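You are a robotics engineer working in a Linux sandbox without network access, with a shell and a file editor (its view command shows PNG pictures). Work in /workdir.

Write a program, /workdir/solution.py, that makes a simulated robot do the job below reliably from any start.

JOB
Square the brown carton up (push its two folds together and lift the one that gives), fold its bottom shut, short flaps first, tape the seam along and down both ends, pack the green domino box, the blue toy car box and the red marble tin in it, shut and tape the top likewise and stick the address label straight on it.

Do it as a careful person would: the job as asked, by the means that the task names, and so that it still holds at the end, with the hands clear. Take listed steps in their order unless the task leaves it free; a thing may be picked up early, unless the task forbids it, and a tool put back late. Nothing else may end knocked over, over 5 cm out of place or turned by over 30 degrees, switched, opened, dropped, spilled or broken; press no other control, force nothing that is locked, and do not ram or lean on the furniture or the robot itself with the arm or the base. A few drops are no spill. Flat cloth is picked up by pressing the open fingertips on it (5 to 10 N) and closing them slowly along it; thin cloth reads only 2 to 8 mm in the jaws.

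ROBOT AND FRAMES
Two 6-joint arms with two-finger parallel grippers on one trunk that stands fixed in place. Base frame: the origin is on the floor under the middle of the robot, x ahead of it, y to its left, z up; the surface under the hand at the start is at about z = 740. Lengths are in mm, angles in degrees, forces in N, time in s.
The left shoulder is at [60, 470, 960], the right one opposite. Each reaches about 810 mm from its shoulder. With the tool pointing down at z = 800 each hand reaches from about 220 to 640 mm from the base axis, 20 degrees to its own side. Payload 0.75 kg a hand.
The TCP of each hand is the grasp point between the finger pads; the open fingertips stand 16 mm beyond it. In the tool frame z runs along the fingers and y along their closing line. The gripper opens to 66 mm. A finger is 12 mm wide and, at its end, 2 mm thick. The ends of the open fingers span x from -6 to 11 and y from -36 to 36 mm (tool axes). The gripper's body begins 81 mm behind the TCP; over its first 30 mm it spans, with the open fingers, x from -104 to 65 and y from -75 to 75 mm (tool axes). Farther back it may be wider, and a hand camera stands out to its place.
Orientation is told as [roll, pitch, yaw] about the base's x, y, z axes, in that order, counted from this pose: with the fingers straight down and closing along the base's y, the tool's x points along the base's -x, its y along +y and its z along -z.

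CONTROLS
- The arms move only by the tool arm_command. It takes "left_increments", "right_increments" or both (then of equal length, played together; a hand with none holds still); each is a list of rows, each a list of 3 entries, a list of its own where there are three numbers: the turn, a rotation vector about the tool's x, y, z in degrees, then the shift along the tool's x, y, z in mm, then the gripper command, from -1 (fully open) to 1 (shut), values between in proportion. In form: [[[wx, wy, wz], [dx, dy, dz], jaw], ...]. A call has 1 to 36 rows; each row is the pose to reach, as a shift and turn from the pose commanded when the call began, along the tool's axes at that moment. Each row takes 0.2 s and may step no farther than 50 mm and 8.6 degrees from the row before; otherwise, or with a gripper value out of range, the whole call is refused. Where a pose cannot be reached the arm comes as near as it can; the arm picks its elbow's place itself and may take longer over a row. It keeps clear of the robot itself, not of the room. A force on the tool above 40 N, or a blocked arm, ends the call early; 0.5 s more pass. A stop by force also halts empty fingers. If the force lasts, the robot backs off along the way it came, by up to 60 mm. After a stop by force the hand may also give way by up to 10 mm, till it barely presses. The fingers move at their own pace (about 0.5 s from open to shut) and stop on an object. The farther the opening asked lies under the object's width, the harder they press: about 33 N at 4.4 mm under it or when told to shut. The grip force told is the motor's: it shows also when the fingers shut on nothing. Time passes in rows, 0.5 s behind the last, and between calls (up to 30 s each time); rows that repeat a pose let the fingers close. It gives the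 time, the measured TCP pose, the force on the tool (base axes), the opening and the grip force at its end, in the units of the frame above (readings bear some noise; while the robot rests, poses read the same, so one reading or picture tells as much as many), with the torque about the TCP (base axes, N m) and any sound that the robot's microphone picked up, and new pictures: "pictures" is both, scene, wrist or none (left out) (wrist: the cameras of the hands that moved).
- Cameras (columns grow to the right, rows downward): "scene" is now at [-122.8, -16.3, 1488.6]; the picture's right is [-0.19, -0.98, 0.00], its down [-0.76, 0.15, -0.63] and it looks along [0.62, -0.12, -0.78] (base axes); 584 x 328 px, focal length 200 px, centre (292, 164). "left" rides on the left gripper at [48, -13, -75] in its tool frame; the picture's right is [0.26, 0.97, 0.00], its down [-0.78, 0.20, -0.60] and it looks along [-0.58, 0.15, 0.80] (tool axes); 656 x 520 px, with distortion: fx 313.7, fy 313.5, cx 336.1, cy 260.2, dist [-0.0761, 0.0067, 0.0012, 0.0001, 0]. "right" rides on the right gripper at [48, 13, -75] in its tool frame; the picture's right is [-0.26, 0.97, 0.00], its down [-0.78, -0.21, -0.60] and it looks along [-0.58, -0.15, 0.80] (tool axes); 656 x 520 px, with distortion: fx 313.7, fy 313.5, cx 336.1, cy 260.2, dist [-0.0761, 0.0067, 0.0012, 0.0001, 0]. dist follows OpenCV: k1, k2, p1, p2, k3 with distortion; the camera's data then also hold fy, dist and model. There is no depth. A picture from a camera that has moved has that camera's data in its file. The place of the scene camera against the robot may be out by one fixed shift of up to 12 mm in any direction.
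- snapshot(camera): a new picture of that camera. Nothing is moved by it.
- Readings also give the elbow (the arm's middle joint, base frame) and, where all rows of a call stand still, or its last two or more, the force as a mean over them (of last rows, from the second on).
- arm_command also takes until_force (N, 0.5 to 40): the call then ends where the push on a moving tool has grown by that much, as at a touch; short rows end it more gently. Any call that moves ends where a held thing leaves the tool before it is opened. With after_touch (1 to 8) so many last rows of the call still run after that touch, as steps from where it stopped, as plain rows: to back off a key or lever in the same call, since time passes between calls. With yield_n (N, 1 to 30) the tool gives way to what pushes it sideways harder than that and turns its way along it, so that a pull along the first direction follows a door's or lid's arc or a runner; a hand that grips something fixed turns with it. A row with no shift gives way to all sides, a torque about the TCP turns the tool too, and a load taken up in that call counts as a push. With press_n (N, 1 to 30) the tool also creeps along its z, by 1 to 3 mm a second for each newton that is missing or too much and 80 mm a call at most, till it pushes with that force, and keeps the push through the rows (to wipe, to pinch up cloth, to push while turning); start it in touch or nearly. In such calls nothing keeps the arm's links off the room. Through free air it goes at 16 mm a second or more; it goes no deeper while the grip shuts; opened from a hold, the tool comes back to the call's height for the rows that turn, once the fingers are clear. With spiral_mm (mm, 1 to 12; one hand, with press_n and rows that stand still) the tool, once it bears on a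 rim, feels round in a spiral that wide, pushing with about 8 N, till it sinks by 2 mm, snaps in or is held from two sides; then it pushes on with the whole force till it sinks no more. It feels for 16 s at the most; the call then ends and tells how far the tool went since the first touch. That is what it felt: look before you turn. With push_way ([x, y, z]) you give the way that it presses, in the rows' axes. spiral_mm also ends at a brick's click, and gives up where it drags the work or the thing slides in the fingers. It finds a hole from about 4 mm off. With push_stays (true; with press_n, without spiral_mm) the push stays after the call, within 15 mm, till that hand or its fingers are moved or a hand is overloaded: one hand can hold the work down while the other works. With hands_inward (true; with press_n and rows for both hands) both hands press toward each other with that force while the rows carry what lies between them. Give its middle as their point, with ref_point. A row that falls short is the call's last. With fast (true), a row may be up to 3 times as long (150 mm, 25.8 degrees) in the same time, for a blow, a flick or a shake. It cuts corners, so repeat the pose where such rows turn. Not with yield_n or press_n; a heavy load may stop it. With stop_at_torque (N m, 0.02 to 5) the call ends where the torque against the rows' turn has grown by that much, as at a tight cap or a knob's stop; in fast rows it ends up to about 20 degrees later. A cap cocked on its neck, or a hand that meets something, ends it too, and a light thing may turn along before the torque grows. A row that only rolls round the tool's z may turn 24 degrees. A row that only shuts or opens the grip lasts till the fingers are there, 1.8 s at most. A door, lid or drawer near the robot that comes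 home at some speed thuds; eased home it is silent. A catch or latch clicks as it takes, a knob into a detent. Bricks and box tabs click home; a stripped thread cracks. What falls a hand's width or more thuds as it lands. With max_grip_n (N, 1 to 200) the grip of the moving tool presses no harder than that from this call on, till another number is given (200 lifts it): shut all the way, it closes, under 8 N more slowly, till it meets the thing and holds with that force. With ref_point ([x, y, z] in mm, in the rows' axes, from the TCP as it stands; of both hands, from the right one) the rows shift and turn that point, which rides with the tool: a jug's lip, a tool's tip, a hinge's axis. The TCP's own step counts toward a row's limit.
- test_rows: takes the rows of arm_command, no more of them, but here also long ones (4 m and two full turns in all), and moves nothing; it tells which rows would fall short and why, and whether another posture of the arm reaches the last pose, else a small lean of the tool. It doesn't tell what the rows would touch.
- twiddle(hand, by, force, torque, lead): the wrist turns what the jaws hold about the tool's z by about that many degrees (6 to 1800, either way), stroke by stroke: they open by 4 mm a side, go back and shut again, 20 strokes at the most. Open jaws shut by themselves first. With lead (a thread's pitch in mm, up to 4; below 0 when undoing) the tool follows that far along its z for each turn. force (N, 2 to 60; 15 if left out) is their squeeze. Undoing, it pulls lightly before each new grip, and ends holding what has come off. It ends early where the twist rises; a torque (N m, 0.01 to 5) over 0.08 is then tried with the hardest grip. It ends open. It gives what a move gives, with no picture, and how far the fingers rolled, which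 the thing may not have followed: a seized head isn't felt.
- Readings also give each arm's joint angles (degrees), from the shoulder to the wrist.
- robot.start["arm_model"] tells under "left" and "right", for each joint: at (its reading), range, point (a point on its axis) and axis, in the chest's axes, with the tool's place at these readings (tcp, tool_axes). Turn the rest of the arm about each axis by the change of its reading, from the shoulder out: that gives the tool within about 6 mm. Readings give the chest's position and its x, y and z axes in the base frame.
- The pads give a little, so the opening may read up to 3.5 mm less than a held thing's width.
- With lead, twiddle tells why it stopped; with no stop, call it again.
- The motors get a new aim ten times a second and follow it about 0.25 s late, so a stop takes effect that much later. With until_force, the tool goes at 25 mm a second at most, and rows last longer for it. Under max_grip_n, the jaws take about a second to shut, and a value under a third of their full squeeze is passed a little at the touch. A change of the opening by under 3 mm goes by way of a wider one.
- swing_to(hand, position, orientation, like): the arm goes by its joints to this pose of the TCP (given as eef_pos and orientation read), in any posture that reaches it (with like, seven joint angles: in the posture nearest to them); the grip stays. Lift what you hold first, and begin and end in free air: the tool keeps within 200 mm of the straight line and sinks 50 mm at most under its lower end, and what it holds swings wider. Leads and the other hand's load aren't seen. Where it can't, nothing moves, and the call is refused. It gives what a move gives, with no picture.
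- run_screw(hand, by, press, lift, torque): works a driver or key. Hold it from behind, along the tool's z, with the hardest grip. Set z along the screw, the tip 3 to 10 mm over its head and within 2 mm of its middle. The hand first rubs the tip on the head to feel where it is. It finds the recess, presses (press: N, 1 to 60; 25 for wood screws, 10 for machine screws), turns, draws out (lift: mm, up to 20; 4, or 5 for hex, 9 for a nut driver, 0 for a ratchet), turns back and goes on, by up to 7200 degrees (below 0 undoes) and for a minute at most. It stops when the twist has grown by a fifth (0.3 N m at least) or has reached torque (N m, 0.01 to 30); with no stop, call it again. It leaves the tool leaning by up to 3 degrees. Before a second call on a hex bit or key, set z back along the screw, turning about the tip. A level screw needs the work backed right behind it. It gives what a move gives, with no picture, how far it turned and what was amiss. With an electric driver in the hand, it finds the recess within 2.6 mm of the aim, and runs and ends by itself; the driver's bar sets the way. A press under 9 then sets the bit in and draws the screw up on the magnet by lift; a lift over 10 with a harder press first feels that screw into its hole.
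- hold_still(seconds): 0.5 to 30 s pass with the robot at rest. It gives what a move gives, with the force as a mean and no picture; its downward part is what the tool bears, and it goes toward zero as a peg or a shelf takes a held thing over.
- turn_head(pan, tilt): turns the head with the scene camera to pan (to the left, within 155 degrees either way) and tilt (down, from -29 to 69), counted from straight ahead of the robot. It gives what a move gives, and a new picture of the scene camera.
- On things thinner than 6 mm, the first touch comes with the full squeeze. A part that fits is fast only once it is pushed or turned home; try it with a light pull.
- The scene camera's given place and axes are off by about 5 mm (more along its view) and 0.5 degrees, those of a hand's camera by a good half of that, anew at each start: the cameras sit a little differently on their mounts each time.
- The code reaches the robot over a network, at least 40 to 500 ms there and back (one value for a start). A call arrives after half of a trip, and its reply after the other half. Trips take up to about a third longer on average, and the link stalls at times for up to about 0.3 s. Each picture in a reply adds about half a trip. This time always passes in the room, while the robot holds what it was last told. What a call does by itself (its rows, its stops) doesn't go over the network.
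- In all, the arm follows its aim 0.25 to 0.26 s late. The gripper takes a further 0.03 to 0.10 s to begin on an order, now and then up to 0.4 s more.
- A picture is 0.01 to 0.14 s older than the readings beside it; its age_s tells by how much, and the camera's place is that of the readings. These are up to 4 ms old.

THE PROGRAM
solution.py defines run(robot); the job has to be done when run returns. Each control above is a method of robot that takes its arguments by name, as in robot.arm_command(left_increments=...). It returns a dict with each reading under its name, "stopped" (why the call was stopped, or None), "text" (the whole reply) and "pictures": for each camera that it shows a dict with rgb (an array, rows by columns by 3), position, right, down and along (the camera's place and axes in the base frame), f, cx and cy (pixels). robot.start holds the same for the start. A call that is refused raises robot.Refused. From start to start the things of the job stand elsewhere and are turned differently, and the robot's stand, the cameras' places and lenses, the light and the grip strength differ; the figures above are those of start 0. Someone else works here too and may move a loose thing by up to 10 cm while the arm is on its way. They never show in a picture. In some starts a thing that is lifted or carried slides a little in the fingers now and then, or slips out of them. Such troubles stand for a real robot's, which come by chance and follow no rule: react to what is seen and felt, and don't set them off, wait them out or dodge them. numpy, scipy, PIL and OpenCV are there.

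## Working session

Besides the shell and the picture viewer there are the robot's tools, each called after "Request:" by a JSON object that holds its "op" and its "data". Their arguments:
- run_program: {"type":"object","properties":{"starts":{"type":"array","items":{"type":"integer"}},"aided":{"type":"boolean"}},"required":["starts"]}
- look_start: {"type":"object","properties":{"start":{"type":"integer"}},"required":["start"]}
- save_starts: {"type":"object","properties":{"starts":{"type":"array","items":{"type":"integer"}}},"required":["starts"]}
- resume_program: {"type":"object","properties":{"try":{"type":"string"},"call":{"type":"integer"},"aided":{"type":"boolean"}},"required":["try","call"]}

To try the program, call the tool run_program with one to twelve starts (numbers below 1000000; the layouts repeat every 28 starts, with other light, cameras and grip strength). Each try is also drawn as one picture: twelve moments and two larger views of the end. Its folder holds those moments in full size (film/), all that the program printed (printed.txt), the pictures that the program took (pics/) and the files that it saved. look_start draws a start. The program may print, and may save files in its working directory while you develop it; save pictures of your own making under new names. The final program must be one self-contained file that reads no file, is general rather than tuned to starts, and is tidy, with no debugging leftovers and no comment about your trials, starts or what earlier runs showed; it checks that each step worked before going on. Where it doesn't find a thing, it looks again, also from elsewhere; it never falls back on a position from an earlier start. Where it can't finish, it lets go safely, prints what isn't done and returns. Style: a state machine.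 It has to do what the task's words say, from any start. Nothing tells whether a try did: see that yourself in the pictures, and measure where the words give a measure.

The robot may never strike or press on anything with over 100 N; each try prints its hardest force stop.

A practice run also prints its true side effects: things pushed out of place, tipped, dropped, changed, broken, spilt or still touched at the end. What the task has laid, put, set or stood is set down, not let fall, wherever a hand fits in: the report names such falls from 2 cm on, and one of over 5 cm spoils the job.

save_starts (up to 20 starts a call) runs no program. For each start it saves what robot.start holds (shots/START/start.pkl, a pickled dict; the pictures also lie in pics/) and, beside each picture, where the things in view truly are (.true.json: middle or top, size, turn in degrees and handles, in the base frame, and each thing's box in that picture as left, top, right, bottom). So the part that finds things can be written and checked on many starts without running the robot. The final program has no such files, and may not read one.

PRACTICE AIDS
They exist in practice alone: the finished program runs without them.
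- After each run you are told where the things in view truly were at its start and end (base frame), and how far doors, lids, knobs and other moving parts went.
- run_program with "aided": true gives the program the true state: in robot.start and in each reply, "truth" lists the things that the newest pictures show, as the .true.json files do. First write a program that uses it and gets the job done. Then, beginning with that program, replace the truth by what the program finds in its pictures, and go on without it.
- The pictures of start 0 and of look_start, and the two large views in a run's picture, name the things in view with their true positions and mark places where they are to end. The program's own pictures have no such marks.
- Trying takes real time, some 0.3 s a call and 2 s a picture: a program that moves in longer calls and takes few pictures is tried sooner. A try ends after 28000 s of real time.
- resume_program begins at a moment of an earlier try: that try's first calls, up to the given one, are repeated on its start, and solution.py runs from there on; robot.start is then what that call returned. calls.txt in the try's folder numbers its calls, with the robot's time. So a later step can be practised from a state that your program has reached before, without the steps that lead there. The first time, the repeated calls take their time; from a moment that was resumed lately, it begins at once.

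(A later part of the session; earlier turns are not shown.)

Request:
{"op": "run_program", "data": {"starts": [25,14,0,7,2,8], "aided": true}}

```text
start 25: the program ran to its end; ended at 1111 s after 492 calls; force stops 0; side effects: none; picture: runs/082_start25/film.png
truly, at the start (base frame, mm): green domino box middle [492.0, 203.0, 758.0], turned 16.0 degrees; brown carton inside top [460.0, -45.0, 828.0], turned -90.0 degrees; blue toy car box middle [572.0, 318.0, 760.0], turned 139.0 degrees; red marble tin middle [410.0, -420.0, 766.0], turned -90.0 degrees; address label middle [623.0, 190.0, 815.0], turned -90.0 degrees; brown carton back bottom flap middle [411.0, -215.0, 752.0], turned to 0.0 degrees (shut 90.0, open 0.0); brown carton front bottom flap middle [411.0, -45.0, 742.0], turned to 0.0 degrees (shut 90.0, open 0.0); brown carton left bottom flap middle [415.0, -10.0, 749.0], turned to 0.0 degrees (shut 90.0, open 0.0); brown carton back wall middle [505.0, -215.0, 752.0], turned to 178.0 degrees (shut 90.0, open 0.0); brown carton left wall middle [505.0, -10.0, 749.0], turned to 2.0 degrees (shut 90.0, open 0.0); brown carton back top flap middle [599.0, -215.0, 752.0], turned to 0.0 degrees (shut 90.0, open 0.0); brown carton front top flap middle [599.0, -45.0, 742.0], turned to 0.0 degrees (shut 90.0, open 0.0); brown carton left top flap middle [595.0, -10.0, 749.0], turned to 0.0 degrees (shut 90.0, open 0.0)
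truly, at the end (base frame, mm): brown carton middle [345.0, -143.0, 876.0], turned -39.0 degrees; green domino box middle [492.0, 203.0, 758.0], turned 16.0 degrees; brown carton inside top [400.0, -76.0, 921.0], turned -39.0 degrees; blue toy car box middle [572.0, 318.0, 760.0], turned 139.0 degrees; red marble tin middle [410.0, -420.0, 766.0], turned -90.0 degrees; address label middle [623.0, 190.0, 815.0], turned -90.0 degrees; red tape gun middle [561.0, -608.0, 769.0], turned -12.0 degrees; brown carton right wall middle [495.0, -153.0, 876.0], turned to 89.4 degrees (shut 90.0, open 0.0); brown carton front bottom flap middle [373.0, -110.0, 927.0], turned to 90.5 degrees (shut 90.0, open 0.0); brown carton right top flap middle [495.0, -153.0, 787.0], turned to -0.0 degrees (shut 90.0, open 0.0); brown carton front top flap middle [346.0, -142.0, 783.0], turned to 1.7 degrees (shut 90.0, open 0.0); brown carton back bottom flap middle [429.0, -43.0, 927.0], turned to 90.5 degrees (shut 90.0, open 0.0); label feeder middle [656.0, 190.0, 777.0], turned -90.0 degrees
truly, parts that move: brown carton back bottom flap turns from 90 (shut) to 0 (open) degrees: 0 at the start, 0 to 90.6 on the way, 90.5 at the end; brown carton front bottom flap turns from 90 (shut) to 0 (open) degrees: 0 at the start, 0 to 90.8 on the way, 90.5 at the end; brown carton left bottom flap turns from 90 (shut) to 0 (open) degrees: 0 at the start, 0 to 157.3 on the way, 95.3 at the end; brown carton back wall turns from 90 (shut) to 0 (open) degrees: 178 at the start, 45 to 178 on the way, 90.6 at the end; brown carton left wall turns from 90 (shut) to 0 (open) degrees: 2 at the start, 2 to 135 on the way, 89.4 at the end; brown carton back top flap turns from 90 (shut) to 0 (open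) degrees: 0 at the start, -3.1 to 1.5 on the way, -0.7 at the end; brown carton front top flap turns from 90 (shut) to 0 (open) degrees: 0 at the start, -0.2 to 6.7 on the way, 1.7 at the end; brown carton left top flap turns from 90 (shut) to 0 (open) degrees: 0 at the start, 0 to 0 on the way, 0 at the end

start 14: the program ran to its end; ended at 1129 s after 489 calls; force stops 0; side effects: none; picture: runs/082_start14/film.png
truly, at the start (base frame, mm): brown carton middle [490.0, -50.0, 742.0], turned -94.0 degrees; green domino box middle [483.0, 123.0, 758.0], turned -5.0 degrees; brown carton inside top [445.0, -47.0, 828.0], turned -94.0 degrees; blue toy car box middle [452.0, 300.0, 760.0], turned 124.0 degrees; red marble tin middle [332.0, -470.0, 766.0], turned 20.0 degrees; address label middle [622.0, 224.0, 815.0], turned -73.0 degrees; brown carton back bottom flap middle [384.0, -212.0, 752.0], turned to 0.0 degrees (shut 90.0, open 0.0); brown carton front bottom flap middle [396.0, -43.0, 742.0], turned to 0.0 degrees (shut 90.0, open 0.0); brown carton left bottom flap middle [403.0, -8.0, 749.0], turned to 0.0 degrees (shut 90.0, open 0.0); brown carton back wall middle [478.0, -219.0, 752.0], turned to 178.0 degrees (shut 90.0, open 0.0); brown carton left wall middle [492.0, -15.0, 749.0], turned to 2.0 degrees (shut 90.0, open 0.0); brown carton back top flap middle [571.0, -226.0, 752.0], turned to 0.0 degrees (shut 90.0, open 0.0); brown carton front top flap middle [583.0, -57.0, 742.0], turned to 0.0 degrees (shut 90.0, open 0.0); brown carton left top flap middle [582.0, -21.0, 749.0], turned to 0.0 degrees (shut 90.0, open 0.0); label feeder middle [653.0, 234.0, 777.0], turned -73.0 degrees
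truly, at the end (base frame, mm): brown carton middle [341.0, -144.0, 792.0], turned 139.0 degrees; address label middle [393.0, -80.0, 845.0], turned -131.0 degrees; red tape gun middle [595.0, -440.0, 769.0], turned 16.0 degrees; brown carton left top flap middle [457.0, -130.0, 839.0], turned to 90.0 degrees (shut 90.0, open 0.0); brown carton left wall middle [490.0, -158.0, 792.0], turned to 89.9 degrees (shut 90.0, open 0.0); brown carton front top flap middle [369.0, -112.0, 843.0], turned to 90.3 degrees (shut 90.0, open 0.0); label feeder middle [653.0, 234.0, 777.0], turned -73.0 degrees
truly, parts that move: brown carton back bottom flap turns from 90 (shut) to 0 (open) degrees: 0 at the start, 0 to 91 on the way, 90.1 at the end; brown carton front bottom flap turns from 90 (shut) to 0 (open) degrees: 0 at the start, 0 to 90.9 on the way, 90.1 at the end; brown carton left bottom flap turns from 90 (shut) to 0 (open) degrees: 0 at the start, 0 to 144.9 on the way, 89.8 at the end; brown carton back wall turns from 90 (shut) to 0 (open) degrees: 178 at the start, 45 to 178 on the way, 90.1 at the end; brown carton left wall turns from 90 (shut) to 0 (open) degrees: 2 at the start, 2 to 135 on the way, 89.9 at the end; brown carton back top flap turns from 90 (shut) to 0 (open) degrees: 0 at the start, -7 to 90.3 on the way, 90.1 at the end; brown carton front top flap turns from 90 (shut) to 0 (open) degrees: 0 at the start, -0.7 to 90.4 on the way, 90.3 at the end; brown carton left top flap turns from 90 (shut) to 0 (open) degrees: 0 at the start, -0.4 to 157.6 on the way, 90 at the end

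start 0: the program ran to its end; ended at 1123 s after 519 calls; force stops 1, the hardest at 40 N; side effects: none; picture: runs/082_start0/film.png
truly, at the start (base frame, mm): brown carton middle [419.0, -63.0, 742.0], turned -74.0 degrees; green domino box middle [451.0, 163.0, 758.0], turned 131.0 degrees; brown carton inside top [376.0, -76.0, 828.0], turned -74.0 degrees; blue toy car box middle [504.0, 304.0, 760.0], turned 11.0 degrees; red marble tin middle [321.0, -396.0, 766.0], turned -101.0 degrees; address label middle [606.0, 181.0, 815.0], turned -103.0 degrees; brown carton back bottom flap middle [377.0, -253.0, 752.0], turned to 0.0 degrees (shut 90.0, open 0.0); brown carton back wall middle [467.0, -226.0, 752.0], turned to 178.0 degrees (shut 90.0, open 0.0); brown carton left wall middle [409.0, -30.0, 749.0], turned to 2.0 degrees (shut 90.0, open 0.0); brown carton left bottom flap middle [323.0, -55.0, 749.0], turned to 0.0 degrees (shut 90.0, open 0.0); brown carton front bottom flap middle [329.0, -90.0, 742.0], turned to 0.0 degrees (shut 90.0, open 0.0); brown carton left top flap middle [496.0, -4.0, 749.0], turned to 0.0 degrees (shut 90.0, open 0.0); brown carton back top flap middle [557.0, -200.0, 752.0], turned to 0.0 degrees (shut 90.0, open 0.0); brown carton front top flap middle [509.0, -37.0, 742.0], turned to 0.0 degrees (shut 90.0, open 0.0); label feeder middle [638.0, 174.0, 777.0], turned -103.0 degrees; red tape gun middle [549.0, -453.0, 769.0], turned -7.0 degrees
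truly, at the end (base frame, mm): brown carton middle [333.0, -147.0, 792.0], turned 140.0 degrees; address label middle [384.0, -79.0, 845.0], turned -130.0 degrees; red tape gun middle [552.0, -448.0, 769.0], turned -2.0 degrees; brown carton left top flap middle [447.0, -131.0, 839.0], turned to 90.7 degrees (shut 90.0, open 0.0); brown carton left wall middle [480.0, -158.0, 792.0], turned to 88.4 degrees (shut 90.0, open 0.0); brown carton front top flap middle [361.0, -114.0, 843.0], turned to 90.3 degrees (shut 90.0, open 0.0)
truly, parts that move: brown carton back bottom flap turns from 90 (shut) to 0 (open) degrees: 0 at the start, 0 to 90.6 on the way, 90 at the end; brown carton back wall turns from 90 (shut) to 0 (open) degrees: 178 at the start, 45 to 178 on the way, 91.6 at the end; brown carton left wall turns from 90 (shut) to 0 (open) degrees: 2 at the start, 2 to 135 on the way, 88.4 at the end; brown carton left bottom flap turns from 90 (shut) to 0 (open) degrees: 0 at the start, 0 to 162.2 on the way, 89.8 at the end; brown carton front bottom flap turns from 90 (shut) to 0 (open) degrees: 0 at the start, 0 to 90.7 on the way, 90.2 at the end; brown carton left top flap turns from 90 (shut) to 0 (open) degrees: 0 at the start, 0 to 162.1 on the way, 90.7 at the end; brown carton back top flap turns from 90 (shut) to 0 (open) degrees: 0 at the start, -3.4 to 90.3 on the way, 90 at the end; brown carton front top flap turns from 90 (shut) to 0 (open) degrees: 0 at the start, -0.4 to 90.3 on the way, 90.3 at the end

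start 7: the program ran to its end; ended at 1206 s after 476 calls; force stops 0; side effects: none; picture: runs/082_start7/film.png
truly, at the start (base frame, mm): brown carton middle [426.0, -65.0, 742.0], turned -90.0 degrees; green domino box middle [370.0, 183.0, 758.0], turned 28.0 degrees; brown carton inside top [381.0, -65.0, 828.0], turned -90.0 degrees; blue toy car box middle [471.0, 357.0, 760.0], turned -71.0 degrees; red marble tin middle [294.0, -446.0, 766.0], turned -81.0 degrees; address label middle [579.0, 170.0, 815.0], turned -119.0 degrees; brown carton front bottom flap middle [332.0, -65.0, 742.0], turned to 0.0 degrees (shut 90.0, open 0.0); brown carton left bottom flap middle [336.0, -29.0, 749.0], turned to 0.0 degrees (shut 90.0, open 0.0); brown carton back bottom flap middle [332.0, -234.0, 752.0], turned to 0.0 degrees (shut 90.0, open 0.0); brown carton left wall middle [426.0, -30.0, 749.0], turned to 2.0 degrees (shut 90.0, open 0.0); brown carton back wall middle [425.0, -235.0, 752.0], turned to 178.0 degrees (shut 90.0, open 0.0); brown carton front top flap middle [520.0, -65.0, 742.0], turned to 0.0 degrees (shut 90.0, open 0.0); brown carton left top flap middle [516.0, -30.0, 749.0], turned to 0.0 degrees (shut 90.0, open 0.0); brown carton back top flap middle [519.0, -235.0, 752.0], turned to 0.0 degrees (shut 90.0, open 0.0); label feeder middle [607.0, 154.0, 777.0], turned -119.0 degrees; red tape gun middle [521.0, -446.0, 769.0], turned -10.0 degrees
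truly, at the end (base frame, mm): brown carton middle [327.0, -147.0, 792.0], turned 139.0 degrees; address label middle [379.0, -83.0, 845.0], turned -132.0 degrees; red tape gun middle [532.0, -457.0, 769.0], turned -27.0 degrees; brown carton left top flap middle [442.0, -134.0, 836.0], turned to 93.7 degrees (shut 90.0, open 0.0); brown carton left wall middle [475.0, -162.0, 792.0], turned to 89.3 degrees (shut 90.0, open 0.0); brown carton front top flap middle [355.0, -115.0, 843.0], turned to 90.3 degrees (shut 90.0, open 0.0)
truly, parts that move: brown carton front bottom flap turns from 90 (shut) to 0 (open) degrees: 0 at the start, 0 to 91.1 on the way, 90.3 at the end; brown carton left bottom flap turns from 90 (shut) to 0 (open) degrees: 0 at the start, 0 to 158.1 on the way, 89.8 at the end; brown carton back bottom flap turns from 90 (shut) to 0 (open) degrees: 0 at the start, 0 to 90.9 on the way, 90 at the end; brown carton left wall turns from 90 (shut) to 0 (open) degrees: 2 at the start, 2 to 135 on the way, 89.3 at the end; brown carton back wall turns from 90 (shut) to 0 (open) degrees: 178 at the start, 45 to 178 on the way, 90.7 at the end; brown carton front top flap turns from 90 (shut) to 0 (open) degrees: 0 at the start, -0.3 to 90.5 on the way, 90.3 at the end; brown carton left top flap turns from 90 (shut) to 0 (open) degrees: 0 at the start, 0 to 164.9 on the way, 93.7 at the end; brown carton back top flap turns from 90 (shut) to 0 (open) degrees: 0 at the start, -2.8 to 90.3 on the way, 90.1 at the end

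start 2: the program ran to its end; ended at 1152 s after 491 calls; force stops 0; side effects: none; picture: runs/082_start2/film.png
truly, at the start (base frame, mm): brown carton middle [471.0, -91.0, 742.0], turned -100.0 degrees; green domino box middle [453.0, 155.0, 758.0], turned -131.0 degrees; brown carton inside top [427.0, -83.0, 828.0], turned -100.0 degrees; blue toy car box middle [424.0, 312.0, 760.0], turned -47.0 degrees; red marble tin middle [330.0, -479.0, 766.0], turned 57.0 degrees; address label middle [619.0, 177.0, 815.0], turned -74.0 degrees; brown carton back bottom flap middle [348.0, -242.0, 752.0], turned to 0.0 degrees (shut 90.0, open 0.0); brown carton front bottom flap middle [379.0, -75.0, 742.0], turned to 0.0 degrees (shut 90.0, open 0.0); brown carton left bottom flap middle [389.0, -41.0, 749.0], turned to 0.0 degrees (shut 90.0, open 0.0); brown carton back wall middle [441.0, -258.0, 752.0], turned to 178.0 degrees (shut 90.0, open 0.0); brown carton left wall middle [477.0, -57.0, 749.0], turned to 2.0 degrees (shut 90.0, open 0.0); brown carton back top flap middle [533.0, -275.0, 752.0], turned to 0.0 degrees (shut 90.0, open 0.0); brown carton front top flap middle [563.0, -108.0, 742.0], turned to 0.0 degrees (shut 90.0, open 0.0); brown carton left top flap middle [566.0, -73.0, 749.0], turned to 0.0 degrees (shut 90.0, open 0.0); label feeder middle [651.0, 187.0, 777.0], turned -74.0 degrees
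truly, at the end (base frame, mm): brown carton middle [326.0, -148.0, 792.0], turned 138.0 degrees; address label middle [378.0, -85.0, 845.0], turned -130.0 degrees; red tape gun middle [578.0, -455.0, 769.0], turned 23.0 degrees; brown carton left top flap middle [442.0, -135.0, 839.0], turned to 90.0 degrees (shut 90.0, open 0.0); brown carton left wall middle [475.0, -164.0, 792.0], turned to 89.8 degrees (shut 90.0, open 0.0); brown carton front top flap middle [355.0, -115.0, 843.0], turned to 90.3 degrees (shut 90.0, open 0.0); label feeder middle [651.0, 187.0, 777.0], turned -74.0 degrees
truly, parts that move: brown carton back bottom flap turns from 90 (shut) to 0 (open) degrees: 0 at the start, 0 to 90.7 on the way, 90 at the end; brown carton front bottom flap turns from 90 (shut) to 0 (open) degrees: 0 at the start, 0 to 90.9 on the way, 90.2 at the end; brown carton left bottom flap turns from 90 (shut) to 0 (open) degrees: 0 at the start, 0 to 152.3 on the way, 89.8 at the end; brown carton back wall turns from 90 (shut) to 0 (open) degrees: 178 at the start, 45 to 178 on the way, 90.2 at the end; brown carton left wall turns from 90 (shut) to 0 (open) degrees: 2 at the start, 2 to 135 on the way, 89.8 at the end; brown carton back top flap turns from 90 (shut) to 0 (open) degrees: 0 at the start, -2.7 to 90.3 on the way, 90.2 at the end; brown carton front top flap turns from 90 (shut) to 0 (open) degrees: 0 at the start, -0.5 to 90.3 on the way, 90.3 at the end; brown carton left top flap turns from 90 (shut) to 0 (open) degrees: 0 at the start, 0 to 158.5 on the way, 90 at the end

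start 8: the program ran to its end; ended at 1131 s after 489 calls; force stops 1, the hardest at 40 N; side effects: none; picture: runs/082_start8/film.png
truly, at the start (base frame, mm): brown carton middle [384.0, -123.0, 742.0], turned -91.0 degrees; green domino box middle [378.0, 278.0, 758.0], turned -40.0 degrees; brown carton inside top [339.0, -123.0, 828.0], turned -91.0 degrees; blue toy car box middle [327.0, 170.0, 760.0], turned -7.0 degrees; red marble tin middle [260.0, -470.0, 766.0], turned -90.0 degrees; address label middle [473.0, 140.0, 815.0], turned -90.0 degrees; brown carton back wall middle [382.0, -293.0, 752.0], turned to 178.0 degrees (shut 90.0, open 0.0); brown carton back top flap middle [476.0, -294.0, 752.0], turned to 0.0 degrees (shut 90.0, open 0.0); brown carton back bottom flap middle [289.0, -292.0, 752.0], turned to 0.0 degrees (shut 90.0, open 0.0); label feeder middle [506.0, 140.0, 777.0], turned -90.0 degrees; brown carton front top flap middle [478.0, -124.0, 742.0], turned to 0.0 degrees (shut 90.0, open 0.0); brown carton left wall middle [384.0, -88.0, 749.0], turned to 2.0 degrees (shut 90.0, open 0.0); brown carton left top flap middle [474.0, -89.0, 749.0], turned to 0.0 degrees (shut 90.0, open 0.0); brown carton left bottom flap middle [294.0, -87.0, 749.0], turned to 0.0 degrees (shut 90.0, open 0.0); brown carton front bottom flap middle [290.0, -123.0, 742.0], turned to 0.0 degrees (shut 90.0, open 0.0); red tape gun middle [419.0, -516.0, 769.0], turned 10.0 degrees
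truly, at the end (base frame, mm): brown carton middle [333.0, -137.0, 792.0], turned 139.0 degrees; address label middle [386.0, -71.0, 845.0], turned -128.0 degrees; red tape gun middle [423.0, -515.0, 769.0], turned 11.0 degrees; brown carton left top flap middle [449.0, -122.0, 839.0], turned to 90.0 degrees (shut 90.0, open 0.0); brown carton left wall middle [482.0, -150.0, 792.0], turned to 89.6 degrees (shut 90.0, open 0.0); brown carton front top flap middle [361.0, -104.0, 843.0], turned to 90.2 degrees (shut 90.0, open 0.0); label feeder middle [506.0, 140.0, 777.0], turned -90.0 degrees
truly, parts that move: brown carton back wall turns from 90 (shut) to 0 (open) degrees: 178 at the start, 45 to 178 on the way, 90.4 at the end; brown carton back top flap turns from 90 (shut) to 0 (open) degrees: 0 at the start, -2 to 90.3 on the way, 90.1 at the end; brown carton back bottom flap turns from 90 (shut) to 0 (open) degrees: 0 at the start, 0 to 90.7 on the way, 90 at the end; brown carton front top flap turns from 90 (shut) to 0 (open) degrees: 0 at the start, 0 to 90.3 on the way, 90.2 at the end; brown carton left wall turns from 90 (shut) to 0 (open) degrees: 2 at the start, 2 to 135 on the way, 89.6 at the end; brown carton left top flap turns from 90 (shut) to 0 (open) degrees: 0 at the start, 0 to 158 on the way, 90 at the end; brown carton left bottom flap turns from 90 (shut) to 0 (open) degrees: 0 at the start, 0 to 153 on the way, 89.8 at the end; brown carton front bottom flap turns from 90 (shut) to 0 (open) degrees: 0 at the start, 0 to 90.8 on the way, 90.2 at the end
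```

```bash
cd /workdir && W=170 tools/log 082 25
```

```text
04:23:09
-- 082_start25
#49 t119 == make_room [505 -41] -90 [2] | [505 -45 742] -90 lw=2
#49 t119 == loosen [505 -41] -90 [2] | [505 -45 742] -90 lw=2
#72 t156 == square [503 -43] -89 [9] | [503 -46 742] -90 lw=10
#92 t185 confirm carton q0.81 s0.73 d [-6 9 0] [0 0 1] [86]
#108 t224 confirm carton q0.91 s0.74 d [7 -11 0] [0 0 -1] [82]
#108 t224 == stand_up [502 -166] -90 [82] | [502 -170 742] -90 fb=0 lw=82
#123 t262 == fold_bottom_ends [406 -59] -92 [0 5 2 2 3] | [320 -62 876] -92 bt=2 fb=0 lw=91
#128 t278 ! fold_bottom_ends:1692 pinch_ends>move stopped in row 4 (right hand): the held thing left the tool
#131 t281 ! fold_bottom_ends:1692 pinch_ends>move stopped in row 1 (left hand): the held thing left the tool
#143 t304 == fold_sides [408 -68] -37 [2 95 95 0 3] | [353 -140 876] -36 bt=1 fb=0 lb=102 lw=88 rb=102
#157 t341 == hold_shut [407 -66] -38 [1 95 95 39 50] | [351 -139 876] -38 bb=46 fb=46 ft=2 lb=94 lw=89 rb=92
#169 t368 confirm carton q0.88 s0.69 d [1 -12 0] [0 0 0] [7 95 95 90 90]
#169 t368 == fetch_gun [401 -76] -38 [7 95 95 90 90] | [345 -145 876] -38 bb=91 bt=-3 fb=91 ft=6 lb=101 lw=89 rb=97
#185 t406 == tape [401 -76] -38 [7 95 95 90 90] | [345 -144 876] -38 bb=91 bt=-2 fb=91 ft=6 lb=101 lw=89 rb=97
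#199 t426 ! tape:1819 roll>move heard: snap, rip
#212 t459 ! tape:1833 roll>move heard: snap
#229 t502 == check_tape [405 -69] -39 [1 95 95 86 122] | [349 -141 876] -39 bb=91 bt=1 fb=90 ft=2 lb=94 lw=89 rb=96
#231 t508 -> hold_shut 0.5 0.5 0.6 0.6 0.6 0.6 0.6 0.6 0.6 0.6 0.9 0.8 0.0
#231 t508 == hold_shut [405 -69] -39 [1 95 95 86 122] | [349 -141 876] -39 bb=91 bt=1 fb=90 ft=2 lb=94 lw=89 rb=96
#245 t540 == fetch_gun [400 -74] -39 [5 95 95 90 90] | [346 -143 876] -39 bb=90 bt=-2 fb=91 ft=4 lb=96 lw=89 rb=94
#260 t576 == tape [400 -74] -39 [5 95 95 90 90] | [346 -142 876] -39 bb=90 bt=-1 fb=91 ft=3 lb=96 lw=89 rb=94
#273 t596 ! tape:1819 roll>move heard: snap, rip
#287 t629 ! tape:1833 roll>move heard: snap
#295 t655 ! tape:1841 put_back>travel stopped in row 1 (right hand): the held thing left the tool
tape: stopped in row 1 (right hand): the held thing left the tool
#295 t655 == recover [400 -74] -39 [5 95 95 90 90] | [348 -142 876] -39 bb=90 bt=-1 fb=90 ft=2 lb=94 lw=89 rb=94
#304 t673 == check_tape [404 -69] -38 [1 95 95 88 93] | [348 -142 876] -39 bb=90 fb=90 ft=2 lb=94 lw=89 rb=95
#306 t679 -> hold_shut 0.5 0.5 0.6 0.6 0.6 0.6 0.6 0.6 0.6 0.6 0.8 0.8 0.0
#306 t679 == hold_shut [404 -69] -38 [1 95 95 88 93] | [348 -142 876] -39 bb=90 fb=90 ft=2 lb=94 lw=89 rb=95
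#321 t714 == fetch_gun [399 -74] -39 [4 95 95 90 90] | [344 -144 876] -39 bb=90 bt=-2 fb=90 ft=4 lb=96 lw=89 rb=94
#337 t753 == tape [399 -74] -39 [4 95 95 90 90] | [345 -143 876] -39 bb=90 bt=-2 fb=90 ft=3 lb=96 lw=89 rb=94
#352 t773 ! tape:1819 roll>move heard: snap, rip
#365 t807 ! tape:1833 roll>move heard: snap
#381 t848 == check_tape [403 -71] -39 [1 95 95 87 143] | [347 -143 876] -39 bb=90 bt=-1 fb=90 ft=2 lb=94 lw=89 rb=95
#383 t854 -> hold_shut 0.5 0.6 0.6 0.6 0.6 0.6 0.6 0.6 0.6 0.6 0.8 0.7 0.0
#383 t854 == hold_shut [403 -71] -39 [1 95 95 87 143] | [347 -143 876] -39 bb=90 bt=-1 fb=90 ft=2 lb=94 lw=89 rb=95
#395 t883 == fetch_gun [398 -76] -39 [5 95 95 90 90] | [343 -145 876] -39 bb=90 bt=-3 fb=90 ft=4 lb=95 lw=89 rb=94
#409 t918 == tape [398 -76] -39 [5 95 95 90 90] | [344 -144 876] -39 bb=90 bt=-2 fb=90 ft=3 lb=95 lw=89 rb=94
#422 t937 ! tape:1819 roll>move heard: snap, rip
#435 t970 ! tape:1833 roll>move heard: snap
#452 t1016 == check_tape [402 -72] -39 [1 95 95 90 90] | [346 -143 876] -39 bb=90 bt=-1 fb=90 ft=2 lb=94 lw=89 rb=95
#454 t1023 -> hold_shut 0.5 0.5 0.6 0.6 0.6 0.6 0.6 0.6 0.6 0.6 0.8 0.5 0.0
#454 t1023 == hold_shut [402 -72] -39 [1 95 95 90 90] | [346 -143 876] -39 bb=90 bt=-1 fb=90 ft=2 lb=94 lw=89 rb=95
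#466 t1052 == fetch_gun [398 -76] -40 [3 95 95 90 90] | [343 -145 876] -39 bb=90 bt=-3 fb=90 ft=4 lb=95 lw=89 rb=94
#478 t1078 ! fetch_gun:1774 travel>glide stopped in row 8 (right hand): the held thing left the tool
fetch_gun: stopped in row 8 (right hand): the held thing left the tool
#478 t1078 == recover [398 -76] -40 [3 95 95 90 90] | [344 -144 876] -39 bb=90 bt=-2 fb=90 ft=3 lb=95 lw=89 rb=94
#488 t1098 == check_tape [402 -72] -39 [1 95 95 88 93] | [345 -143 876] -39 bb=90 bt=-1 fb=90 ft=2 lb=95 lw=89 rb=94
#490 t1104 -> hold_shut 0.5 0.6 0.6 0.6 0.6 0.6 0.6 0.6 0.6 0.6 0.8 0.9 0.0
Not done: shutting and taping its bottom, packing the domino box, packing the toy car box, packing the marble tin, shutting and taping its top, sticking the label on
#492 t1111 end
```

```bash
cd /workdir && cat tools/b3.py | head -120; cat tools/tp.py; tools/tp 082/25 | head -40
```

```text
import warnings; warnings.simplefilter('ignore')
import glob, json, os, sys, time
exec(compile(''.join(open(f).read() for f in sorted(glob.glob('/workdir/src/[a-y]_*.py')))+open('/workdir/dev/hx.py').read().replace('\nfit = ','\n#').replace('def fit(thing','def fit_logged(thing'),'all','exec'))
from PIL import Image
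def save(im,name='a'): Image.fromarray(np.clip(im,0,255).astype(np.uint8)).save(f'/workdir/view/{name}.png')
def start(s): return pickle.load(open(f'/workdir/shots/{s}/start.pkl','rb'))
def outline(im,mask,col=(0,255,255)):
    cv2.drawContours(im,cv2.findContours(mask.astype(np.uint8),cv2.RETR_LIST,cv2.CHAIN_APPROX_NONE)[0],-1,col,1); return im
def sheet(ims,cols,sc=1,name='a'):
    ims=[cv2.resize(np.asarray(i,np.uint8),None,fx=sc,fy=sc,interpolation=cv2.INTER_AREA) for i in ims]; h=max(i.shape[0] for i in ims); w=max(i.shape[1] for i in ims)
    W=np.zeros((h*((len(ims)+cols-1)//cols),w*cols,3),np.uint8)
    for k,i in enumerate(ims): W[k//cols*h:k//cols*h+i.shape[0],k%cols*w:k%cols*w+i.shape[1]]=i
    save(W,name)
def classes(c):
    C=c.colours; im=np.zeros(c.rgb.shape)+70*C['lit'][...,None]
    for k,col in (('brown',(200,160,90)),('orange',(255,110,0)),('red',(255,0,60)),('green',(0,220,0)),('blue',(0,80,255)),('yellow',(255,255,0)),('white',(255,255,255))): im+=(V(*col)-im)*C[k][...,None]
    return (im*(.3+.7*c.clear[...,None])).astype(np.uint8)
def seg(im,cam,a,b,col=(0,255,255),S=1):
    P=np.linspace(a,b,12); P=P[cam.pose.local(P)[:,2]>20]
    if len(P)>1: cv2.polylines(im,[np.round(((cam.project(P)+.5)*S-.5)*16).astype(np.int32)],False,col,1,cv2.LINE_AA,4)
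def gam(im,g=.7): return (255*(im/255.)**g).astype(np.uint8)
def rundir(r): return '/workdir/runs/'+r.replace('/','_start') if '/' in r else glob.glob('/workdir/runs/%s*'%r)[0]
class Run:
    def __init__(s,r):
        s.d=rundir(r); s.__dict__.update(pickle.load(open(s.d+'/dev.pk','rb'))); s.T={t['n']:t for t in s.trace}; s.use()
        s.files=dict(zip(sorted(s.pics),sorted(f for f in glob.glob(s.d+'/pics/*.png') if '/000_' not in f)))
    def use(s): BASE.update({k:Pose(*v) for k,v in s.base.items()})
    def cam(s,n):
        m=s.pics[n]; d=json.load(open(s.files[n][:-3]+'json')); assert m['name'] in s.files[n],(n,s.files[n]); d['rgb']=np.array(Image.open(s.files[n]).convert('RGB'))
        c=Camera(d,Pose(m['p'],m['R']),m['hands'],m['table']); c.n=n; return c
    def state(s,n): return loads(s.hist[n])
def show(R,a,b,frame=None,sides=('left','right'),pt=(0,0,16)):
    """tips (read | goal) in the carton's frame as believed at call a"""
    F=frame or Pose(*R.T[a]['things']['carton'][:2])
    for n in range(a,b+1):
        t=R.T[n]; out='%d %3.0f %-22s'%(n,t['t'],t['where'][t['where'].index(':')+1:][:22])
        for s in sides:
            A=t['arms'][s]; f=lambda v:' '.join('%4.0f'%x for x in v)
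            p=F.local(forward(s,A['q']).at(*pt)); out+=' |%s d%s F%s g%2.0f'%(f(p),f(p-F.local(forward(s,A['goal']).at(*pt))),f(F.R.T@A['force']),A['gap'])
        print(out)
def tru(R,n,F=None):
    SEEN.clear(); SEEN.update({t['name']:t for t in R.T[n]['truth'] or []}); return carton_truth()
def showt(R,a,b,frame=None,sides=('left','right'),pt=(0,0,16)):
    F=frame or Pose(*R.T[a]['things']['carton'][:2])
    for n in range(a,b+1):
        t=R.T[n]; out='%d %s'%(n,t['where'][t['where'].index(':')+1:][:11])
        for s in sides:
            A=t['arms'][s]; f=lambda v:' '.join('%.0f'%x for x in np.round(v)+0.)
            p=F.local(forward(s,A['q']).at(*pt)); out+=' |%s d %s F %s'%(f(p),f(p-F.local(forward(s,A['goal']).at(*pt))),f(F.R.T@A['force']))+(' g%.0f'%A['gap'] if .6<A['gap']<64 else '')
        print(out,'|',re.sub(r' rw=\d+| bw=\d+|\.0(?= )| yaw|tilt ','',re.sub(' +',' ',tru(R,n))))
def fitview(R,n,k=0,which='after'):
    f=[f for f in R.fits if f['n']==n][k]; t=loads(f[which]); out=[]
    for p in f['pics']:
        c=R.cam(p); im=outline(gam(c.rgb),c.silhouette(t.parts())); cv2.putText(im,str(p),(5,30),0,1,(255,0,0),2); out.append(im[30:550,250:906] if im.shape[1]>700 else im)
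    return out
def showroll(R,a,b):
    S=R.state(a); F=S['job']['carton'].pose; hold=S['job']['right'].hold; top=S['job']['crease']+1.75
    for n in range(a+1,b+1):
        t=R.T[n]; A=t['arms']['right']; f=lambda v:' '.join('%.0f'%x for x in np.round(v)+0.)
        G=F.inv()@forward('right',A['q'])@hold; p=G.at(ROLLER); g=(F.inv()@forward('right',A['goal'])@hold).at(ROLLER)
        T={x['name']:x for x in t['truth'] or []}; tg=T.get('red tape gun'); c=T.get('brown carton')
        print(n,t['where'][t['where'].index(':')+1:][:9],f(p-V(0,0,top)),'d',f(p-g),'F',f(F.R.T@A['force']),'pitch %.0f'%np.degrees(np.arctan2(-G.R[2,0],G.R[0,0])),'g%.1f'%A['gap'],*(['gun err',f(F.local(tg['centre'])-G.at(0,0,29))] if tg else []),*(['c',f(F.local(c['centre'])),c['yaw']] if c else []),*t['extra'])
def gun_axes(t):
    """true axes of the gun from its centre, handle, yaw and tilt"""
    from scipy.optimize import least_squares
    def f(v,R0):
        R=turn(v)@R0; return np.r_[(R@V(-93,-19,0)-(V(*t['handles'][0])-t['centre']))/3, wrap(heading(R[:,0])-t['yaw'])*np.hypot(*R[:2,0]), np.degrees(np.arccos(R[2,2]))-t['tilt']]
    return lambda R0: turn(least_squares(f,np.zeros(3),args=(R0,)).x)@R0
def showgun(R,a,b):
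    S=R.state(a); F=S['job']['carton'].pose; hold=S['job']['right'].hold
    for n in range(a+1,b+1):
        t=R.T[n]; A=t['arms']['right']; T={x['name']:x for x in t['truth'] or []}; tg=T.get('red tape gun')
        if not tg: continue
        G=forward('right',A['q'])@hold; Gg=forward('right',A['goal'])@hold; Rt=gun_axes(tg)(G.R)
        ax=lambda M:'%5.1f %5.1f'%(wrap(heading(M[:,2])+90,180),np.degrees(np.arcsin(M[2,2])))
        w=[wrap(heading(x['axis'])+90,180) for k,x in T.items() if 'left' in k and 'flap' in k]
        print(n,t['where'][t['where'].index(':')+1:][:9],'roller normal/tilt: goal',ax(Gg.R),'read',ax(G.R),'true',ax(Rt),'in hand',turn_of(G.R.T@Rt).round(1),'wall',np.round(w[:1],1),*t['extra'])
def true_carton(R,n):
    """true frame of the standing carton (x near to far) at call n"""
    T={x['name']:x for x in R.T[n]['truth'] or []}; c=T.get('brown carton')
    if not c: return None
    b=R.T[n]['things']['carton']; by=Pose(*b[:2]).yaw; yaw=by+wrap(c['yaw']-by,180); F=Pose(V(*c['centre'][:2],740),Rz(yaw))
    return F.shifted(0,86.75,0)
def inhand(R):
    """true pose of the gun against the nominal hold, at each call while it is held"""
    out=[]; hold=None
    for n,t in R.T.items():
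        A=t['arms']['right']; T={x['name']:x for x in t['truth'] or []}; tg=T.get('red tape gun')
        if A['held']!='tape gun': hold=None; continue
        P=forward('right',A['q'])
        if hold is None: hold=P.inv()@Pose(*t['things']['tape gun'][:2]); out.append('\n')
        if not tg: continue
        G=P@hold; Rt=gun_axes(tg)(G.R); Gt=Pose(V(*tg['centre'])-Rt@V(0,0,29),Rt)
        out.append((n,t['where'].split()[0][:5],turn_of(G.R.T@Rt).round().astype(int),Gt.local(P.p).round().astype(int),G.local(Gt.at(ROLLER))-ROLLER,A['gap']))
    return out
def trueroll(R,a,b=None):
    """true roller place and pitch in the true carton frame"""
    S=R.state(a); hold=S['job']['right'].hold; top=S['job']['crease']+1.75; b=b or min(k for k in list(R.hist)+[max(R.T)] if k>a); F=S['job']['carton'].pose
    for n in range(a+1,b+1):
        t=R.T[n]; A=t['arms']['right']; f=lambda v:' '.join('%.0f'%x for x in np.round(v)+0.); T={x['name']:x for x in t['truth'] or []}; tg=T.get('red tape gun')
        if A['held']!='tape gun' or not tg: continue
        c=T.get('brown carton inside'); B=Pose(*t['things']['carton'][:2])
        if c: F=Pose(V(*c['top'][:2],740),Rz(B.yaw+wrap(c['yaw']-B.yaw,180)))
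        G=Pose(*t['things']['tape gun'][:2]); Rt=gun_axes(tg)(G.R); Gt=F.inv()@Pose(V(*tg['centre'])-Rt@V(0,0,29),Rt)
        hold=forward('right',A['q']).inv()@G; Gg=B.inv()@forward('right',A['goal'])@hold; Gr=B.inv()@G; pit=lambda G:np.degrees(np.arctan2(-G.R[2,0],G.R[0,0]))
        print(n,t['where'][t['where'].index(':')+1:][:9],'goal',f(Gg.at(ROLLER)-V(0,0,top)),'%.0f'%pit(Gg),'| read',f(Gr.at(ROLLER)-V(0,0,top)),'| true',f(Gt.at(ROLLER)-V(0,0,top)),'%.0f'%pit(Gt),'ax %.0f %.0f'%(np.degrees(Gt.R[0,2]),np.degrees(Gt.R[2,2])),'| F',f(F.R.T@A['force']),'g%.1f'%A['gap'],*[e.replace('heard: ','') for e in t['extra']])
Packing.__new__.__defaults__=(0,0,0)
def unfolded(R,n1,n2,px=.5):
    """near wall, top and far wall side by side, from the two pictures of check_tape"""
    F=Pose(*R.T[n1]['things']['carton'][:2]); top=[R.state(k)['job']['crease'] for k in sorted(R.hist) if k<=n1][-1]+1.75
    s,y=np.meshgrid(np.arange(-END-80,END+80,px),np.arange(45,-45,-px)); P=np.stack([np.clip(s,-END,END),y,top-np.maximum(abs(s)-END,0)],-1); out=0
    for n,m in ((n1,s<0),(n2,s>=0)):
        c=R.cam(n); uv=c.project(F.at(P.reshape(-1,3))).reshape(*s.shape,2).astype(np.float32); out=out+cv2.remap(gam(c.rgb,.9),uv[...,0],uv[...,1],cv2.INTER_LINEAR)*m[...,None]
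    out=out.astype(np.uint8)
    for v in [e*(END+d) for e in (-1,1) for d in (0,20,40,60)]: x=int((v+END+80)/px); cv2.line(out,(x,0),(x,14),(0,0,255),1)
    return out
def tapes(r):
    R=Run(r); ns=[n for n,p in R.pics.items() if 'check_tape' in p['where']]
    return [cv2.putText(unfolded(R,a,b),'%s %d'%(r,a),(330,20),0,.6,(0,0,0),2) for a,b in zip(ns[::2],ns[1::2])]
exec(open('/workdir/tools/b3.py').read())
R=Run(sys.argv[1])
for a in [k for k in sorted(R.hist) if R.state(k)['state']=='tape']: trueroll(R,a)
ns=[n for n,p in R.pics.items() if 'check_tape' in p['where']]
if ns: sheet([gam(R.cam(n).rgb)[30:550,250:906] if R.cam(n).rgb.shape[1]>700 else gam(R.cam(n).rgb) for n in ns],2,.7)
186 1794 trav 135 0 40 90 | 133 0 40 | 133 -6 42 91 | F -1 0 -5 g21.7
189 1800 move 155 0 -25 130 | 155 -2 -27 | 159 1 -24 131 | F -7 -7 -5 g21.7
190 1803 roll 149 0 -40 135 | 151 0 -41 | 154 2 -38 135 | F 1 2 -3 g21.7
191 1804 sett 149 0 -40 135 | 149 -1 -43 | 154 3 -40 136 | F 0 -1 -5 g21.7
192 1804 sett 149 0 -40 135 | 149 0 -41 | 153 2 -38 136 | F -3 -3 -6 g21.7
193 1806 roll 135 0 -40 135 | 135 1 -44 | 138 3 -39 136 | F 8 7 -6 g21.7
194 1807 roll 135 0 -40 135 | 134 0 -44 | 137 0 -44 134 | F 12 7 -6 g22.3 rip
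195 1808 roll 134 0 0 135 | 131 -1 -4 | 137 1 -8 131 | F 5 1 -8 g22.4
196 1816 roll 131 0 13 135 | 120 2 14 | 126 5 11 133 | F -1 0 -9 g22.3
197 1816 roll 131 0 19 135 | 120 2 20 | 125 6 17 133 | F 0 0 -8 g22.3
198 1818 roll 118 0 14 130 | 113 1 13 | 115 6 11 129 | F -9 -8 -6 g22.1
199 1819 roll 112 0 12 120 | 103 0 10 | 102 6 11 123 | F 7 9 0 g21.8 snap, rip
200 1821 roll 80 0 11 100 | 71 -1 9 | 68 1 11 104 | F 5 7 4 g22.2 rip, rip
201 1822 roll 28 0 9 95 | 20 0 9 | 19 1 11 98 | F 4 8 6 g22.2 rip, rip
206 1824 roll -60 0 9 78 | -60 1 10 | -60 -7 10 79 | F 4 -5 6 g22.1 rip, rip, rip
207 1825 roll -145 0 9 66 | -153 -9 -11 | -152 -17 -12 68 | F 5 -7 -6 g22.1 rip, rip, rip
208 1828 roll -147 0 0 24 | -148 -1 -4 | -146 -11 -7 26 | F 10 -7 -5 g22.1
209 1830 roll -135 0 -3 24 | -123 1 -11 | -138 -18 -29 35 | F -8 3 -6 g23.7 rip
210 1831 roll -135 0 -20 24 | -122 1 -24 | -138 -19 -43 35 | F -5 1 -1 g23.8
211 1832 roll -122 0 -39 26 | -113 0 -48 | -136 -25 -72 40 | F -12 7 -7 g24.7
212 1833 roll -122 0 -48 40 | -114 1 -51 | -144 -23 -69 54 | F -13 6 -4 g24.7 snap
213 1834 roll -122 0 -55 56 | -122 4 -47 | -155 -22 -56 71 | F -13 7 1 g24.7
214 1835 roll -159 0 -45 55 | -162 -2 -49 | -180 -11 -57 64 | F 7 -7 -6 g23.4
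215 1838 move -169 0 60 55 | -171 -1 57 | -190 -10 49 64 | F 7 -9 -8 g23.4
216 1839 pres -169 0 60 55 | -172 -1 57 | -191 -9 48 65 | F 8 -9 -8 g23.4
217 1840 move -169 0 60 55 | -172 0 57 | -190 -10 49 64 | F 8 -7 -8 g23.4
261 1794 trav 135 0 40 90 | 134 1 39 | 136 12 31 90 | F 0 2 -2 g21.9
264 1800 move 155 0 -25 130 | 156 -1 -27 | 157 0 -24 131 | F -8 -7 -5 g21.9
265 1803 roll 149 0 -40 135 | 151 0 -42 | 151 1 -39 135 | F 1 1 -1 g21.9
266 1804 sett 149 0 -40 135 | 147 -1 -44 | 148 -1 -40 136 | F 2 2 -5 g21.9
267 1804 sett 149 0 -40 135 | 150 0 -41 | 152 0 -38 136 | F 0 0 -4 g21.9
268 1806 roll 135 0 -40 135 | 137 -1 -44 | 137 1 -39 136 | F 10 8 -5 g21.9
269 1807 roll 135 0 -40 135 | 132 0 -44 | 136 -2 -46 133 | F 11 5 -7 g21.9 rip
270 1808 roll 132 0 0 135 | 130 2 -3 | 136 -4 -9 131 | F 3 0 -8 g22.1
271 1816 roll 129 0 13 135 | 120 1 16 | 122 1 14 134 | F 2 2 -7 g22.0
272 1818 roll 117 0 9 130 | 113 0 11 | 112 1 12 131 | F -2 -1 -6 g21.5
273 1819 roll 111 0 12 120 | 103 -1 9 | 101 -2 12 123 | F 9 8 2 g21.5 snap, rip
274 1821 roll 80 0 12 100 | 70 -1 9 | 68 -5 10 103 | F 5 7 4 g21.5 rip, rip
275 1822 roll 28 0 9 95 | 20 0 9 | 15 -3 11 99 | F 4 7 7 g21.5 rip, rip
280 1824 roll -60 0 9 78 | -60 1 10 | -60 -7 10 78 | F 4 -5 6 g21.5 rip, rip, rip
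```

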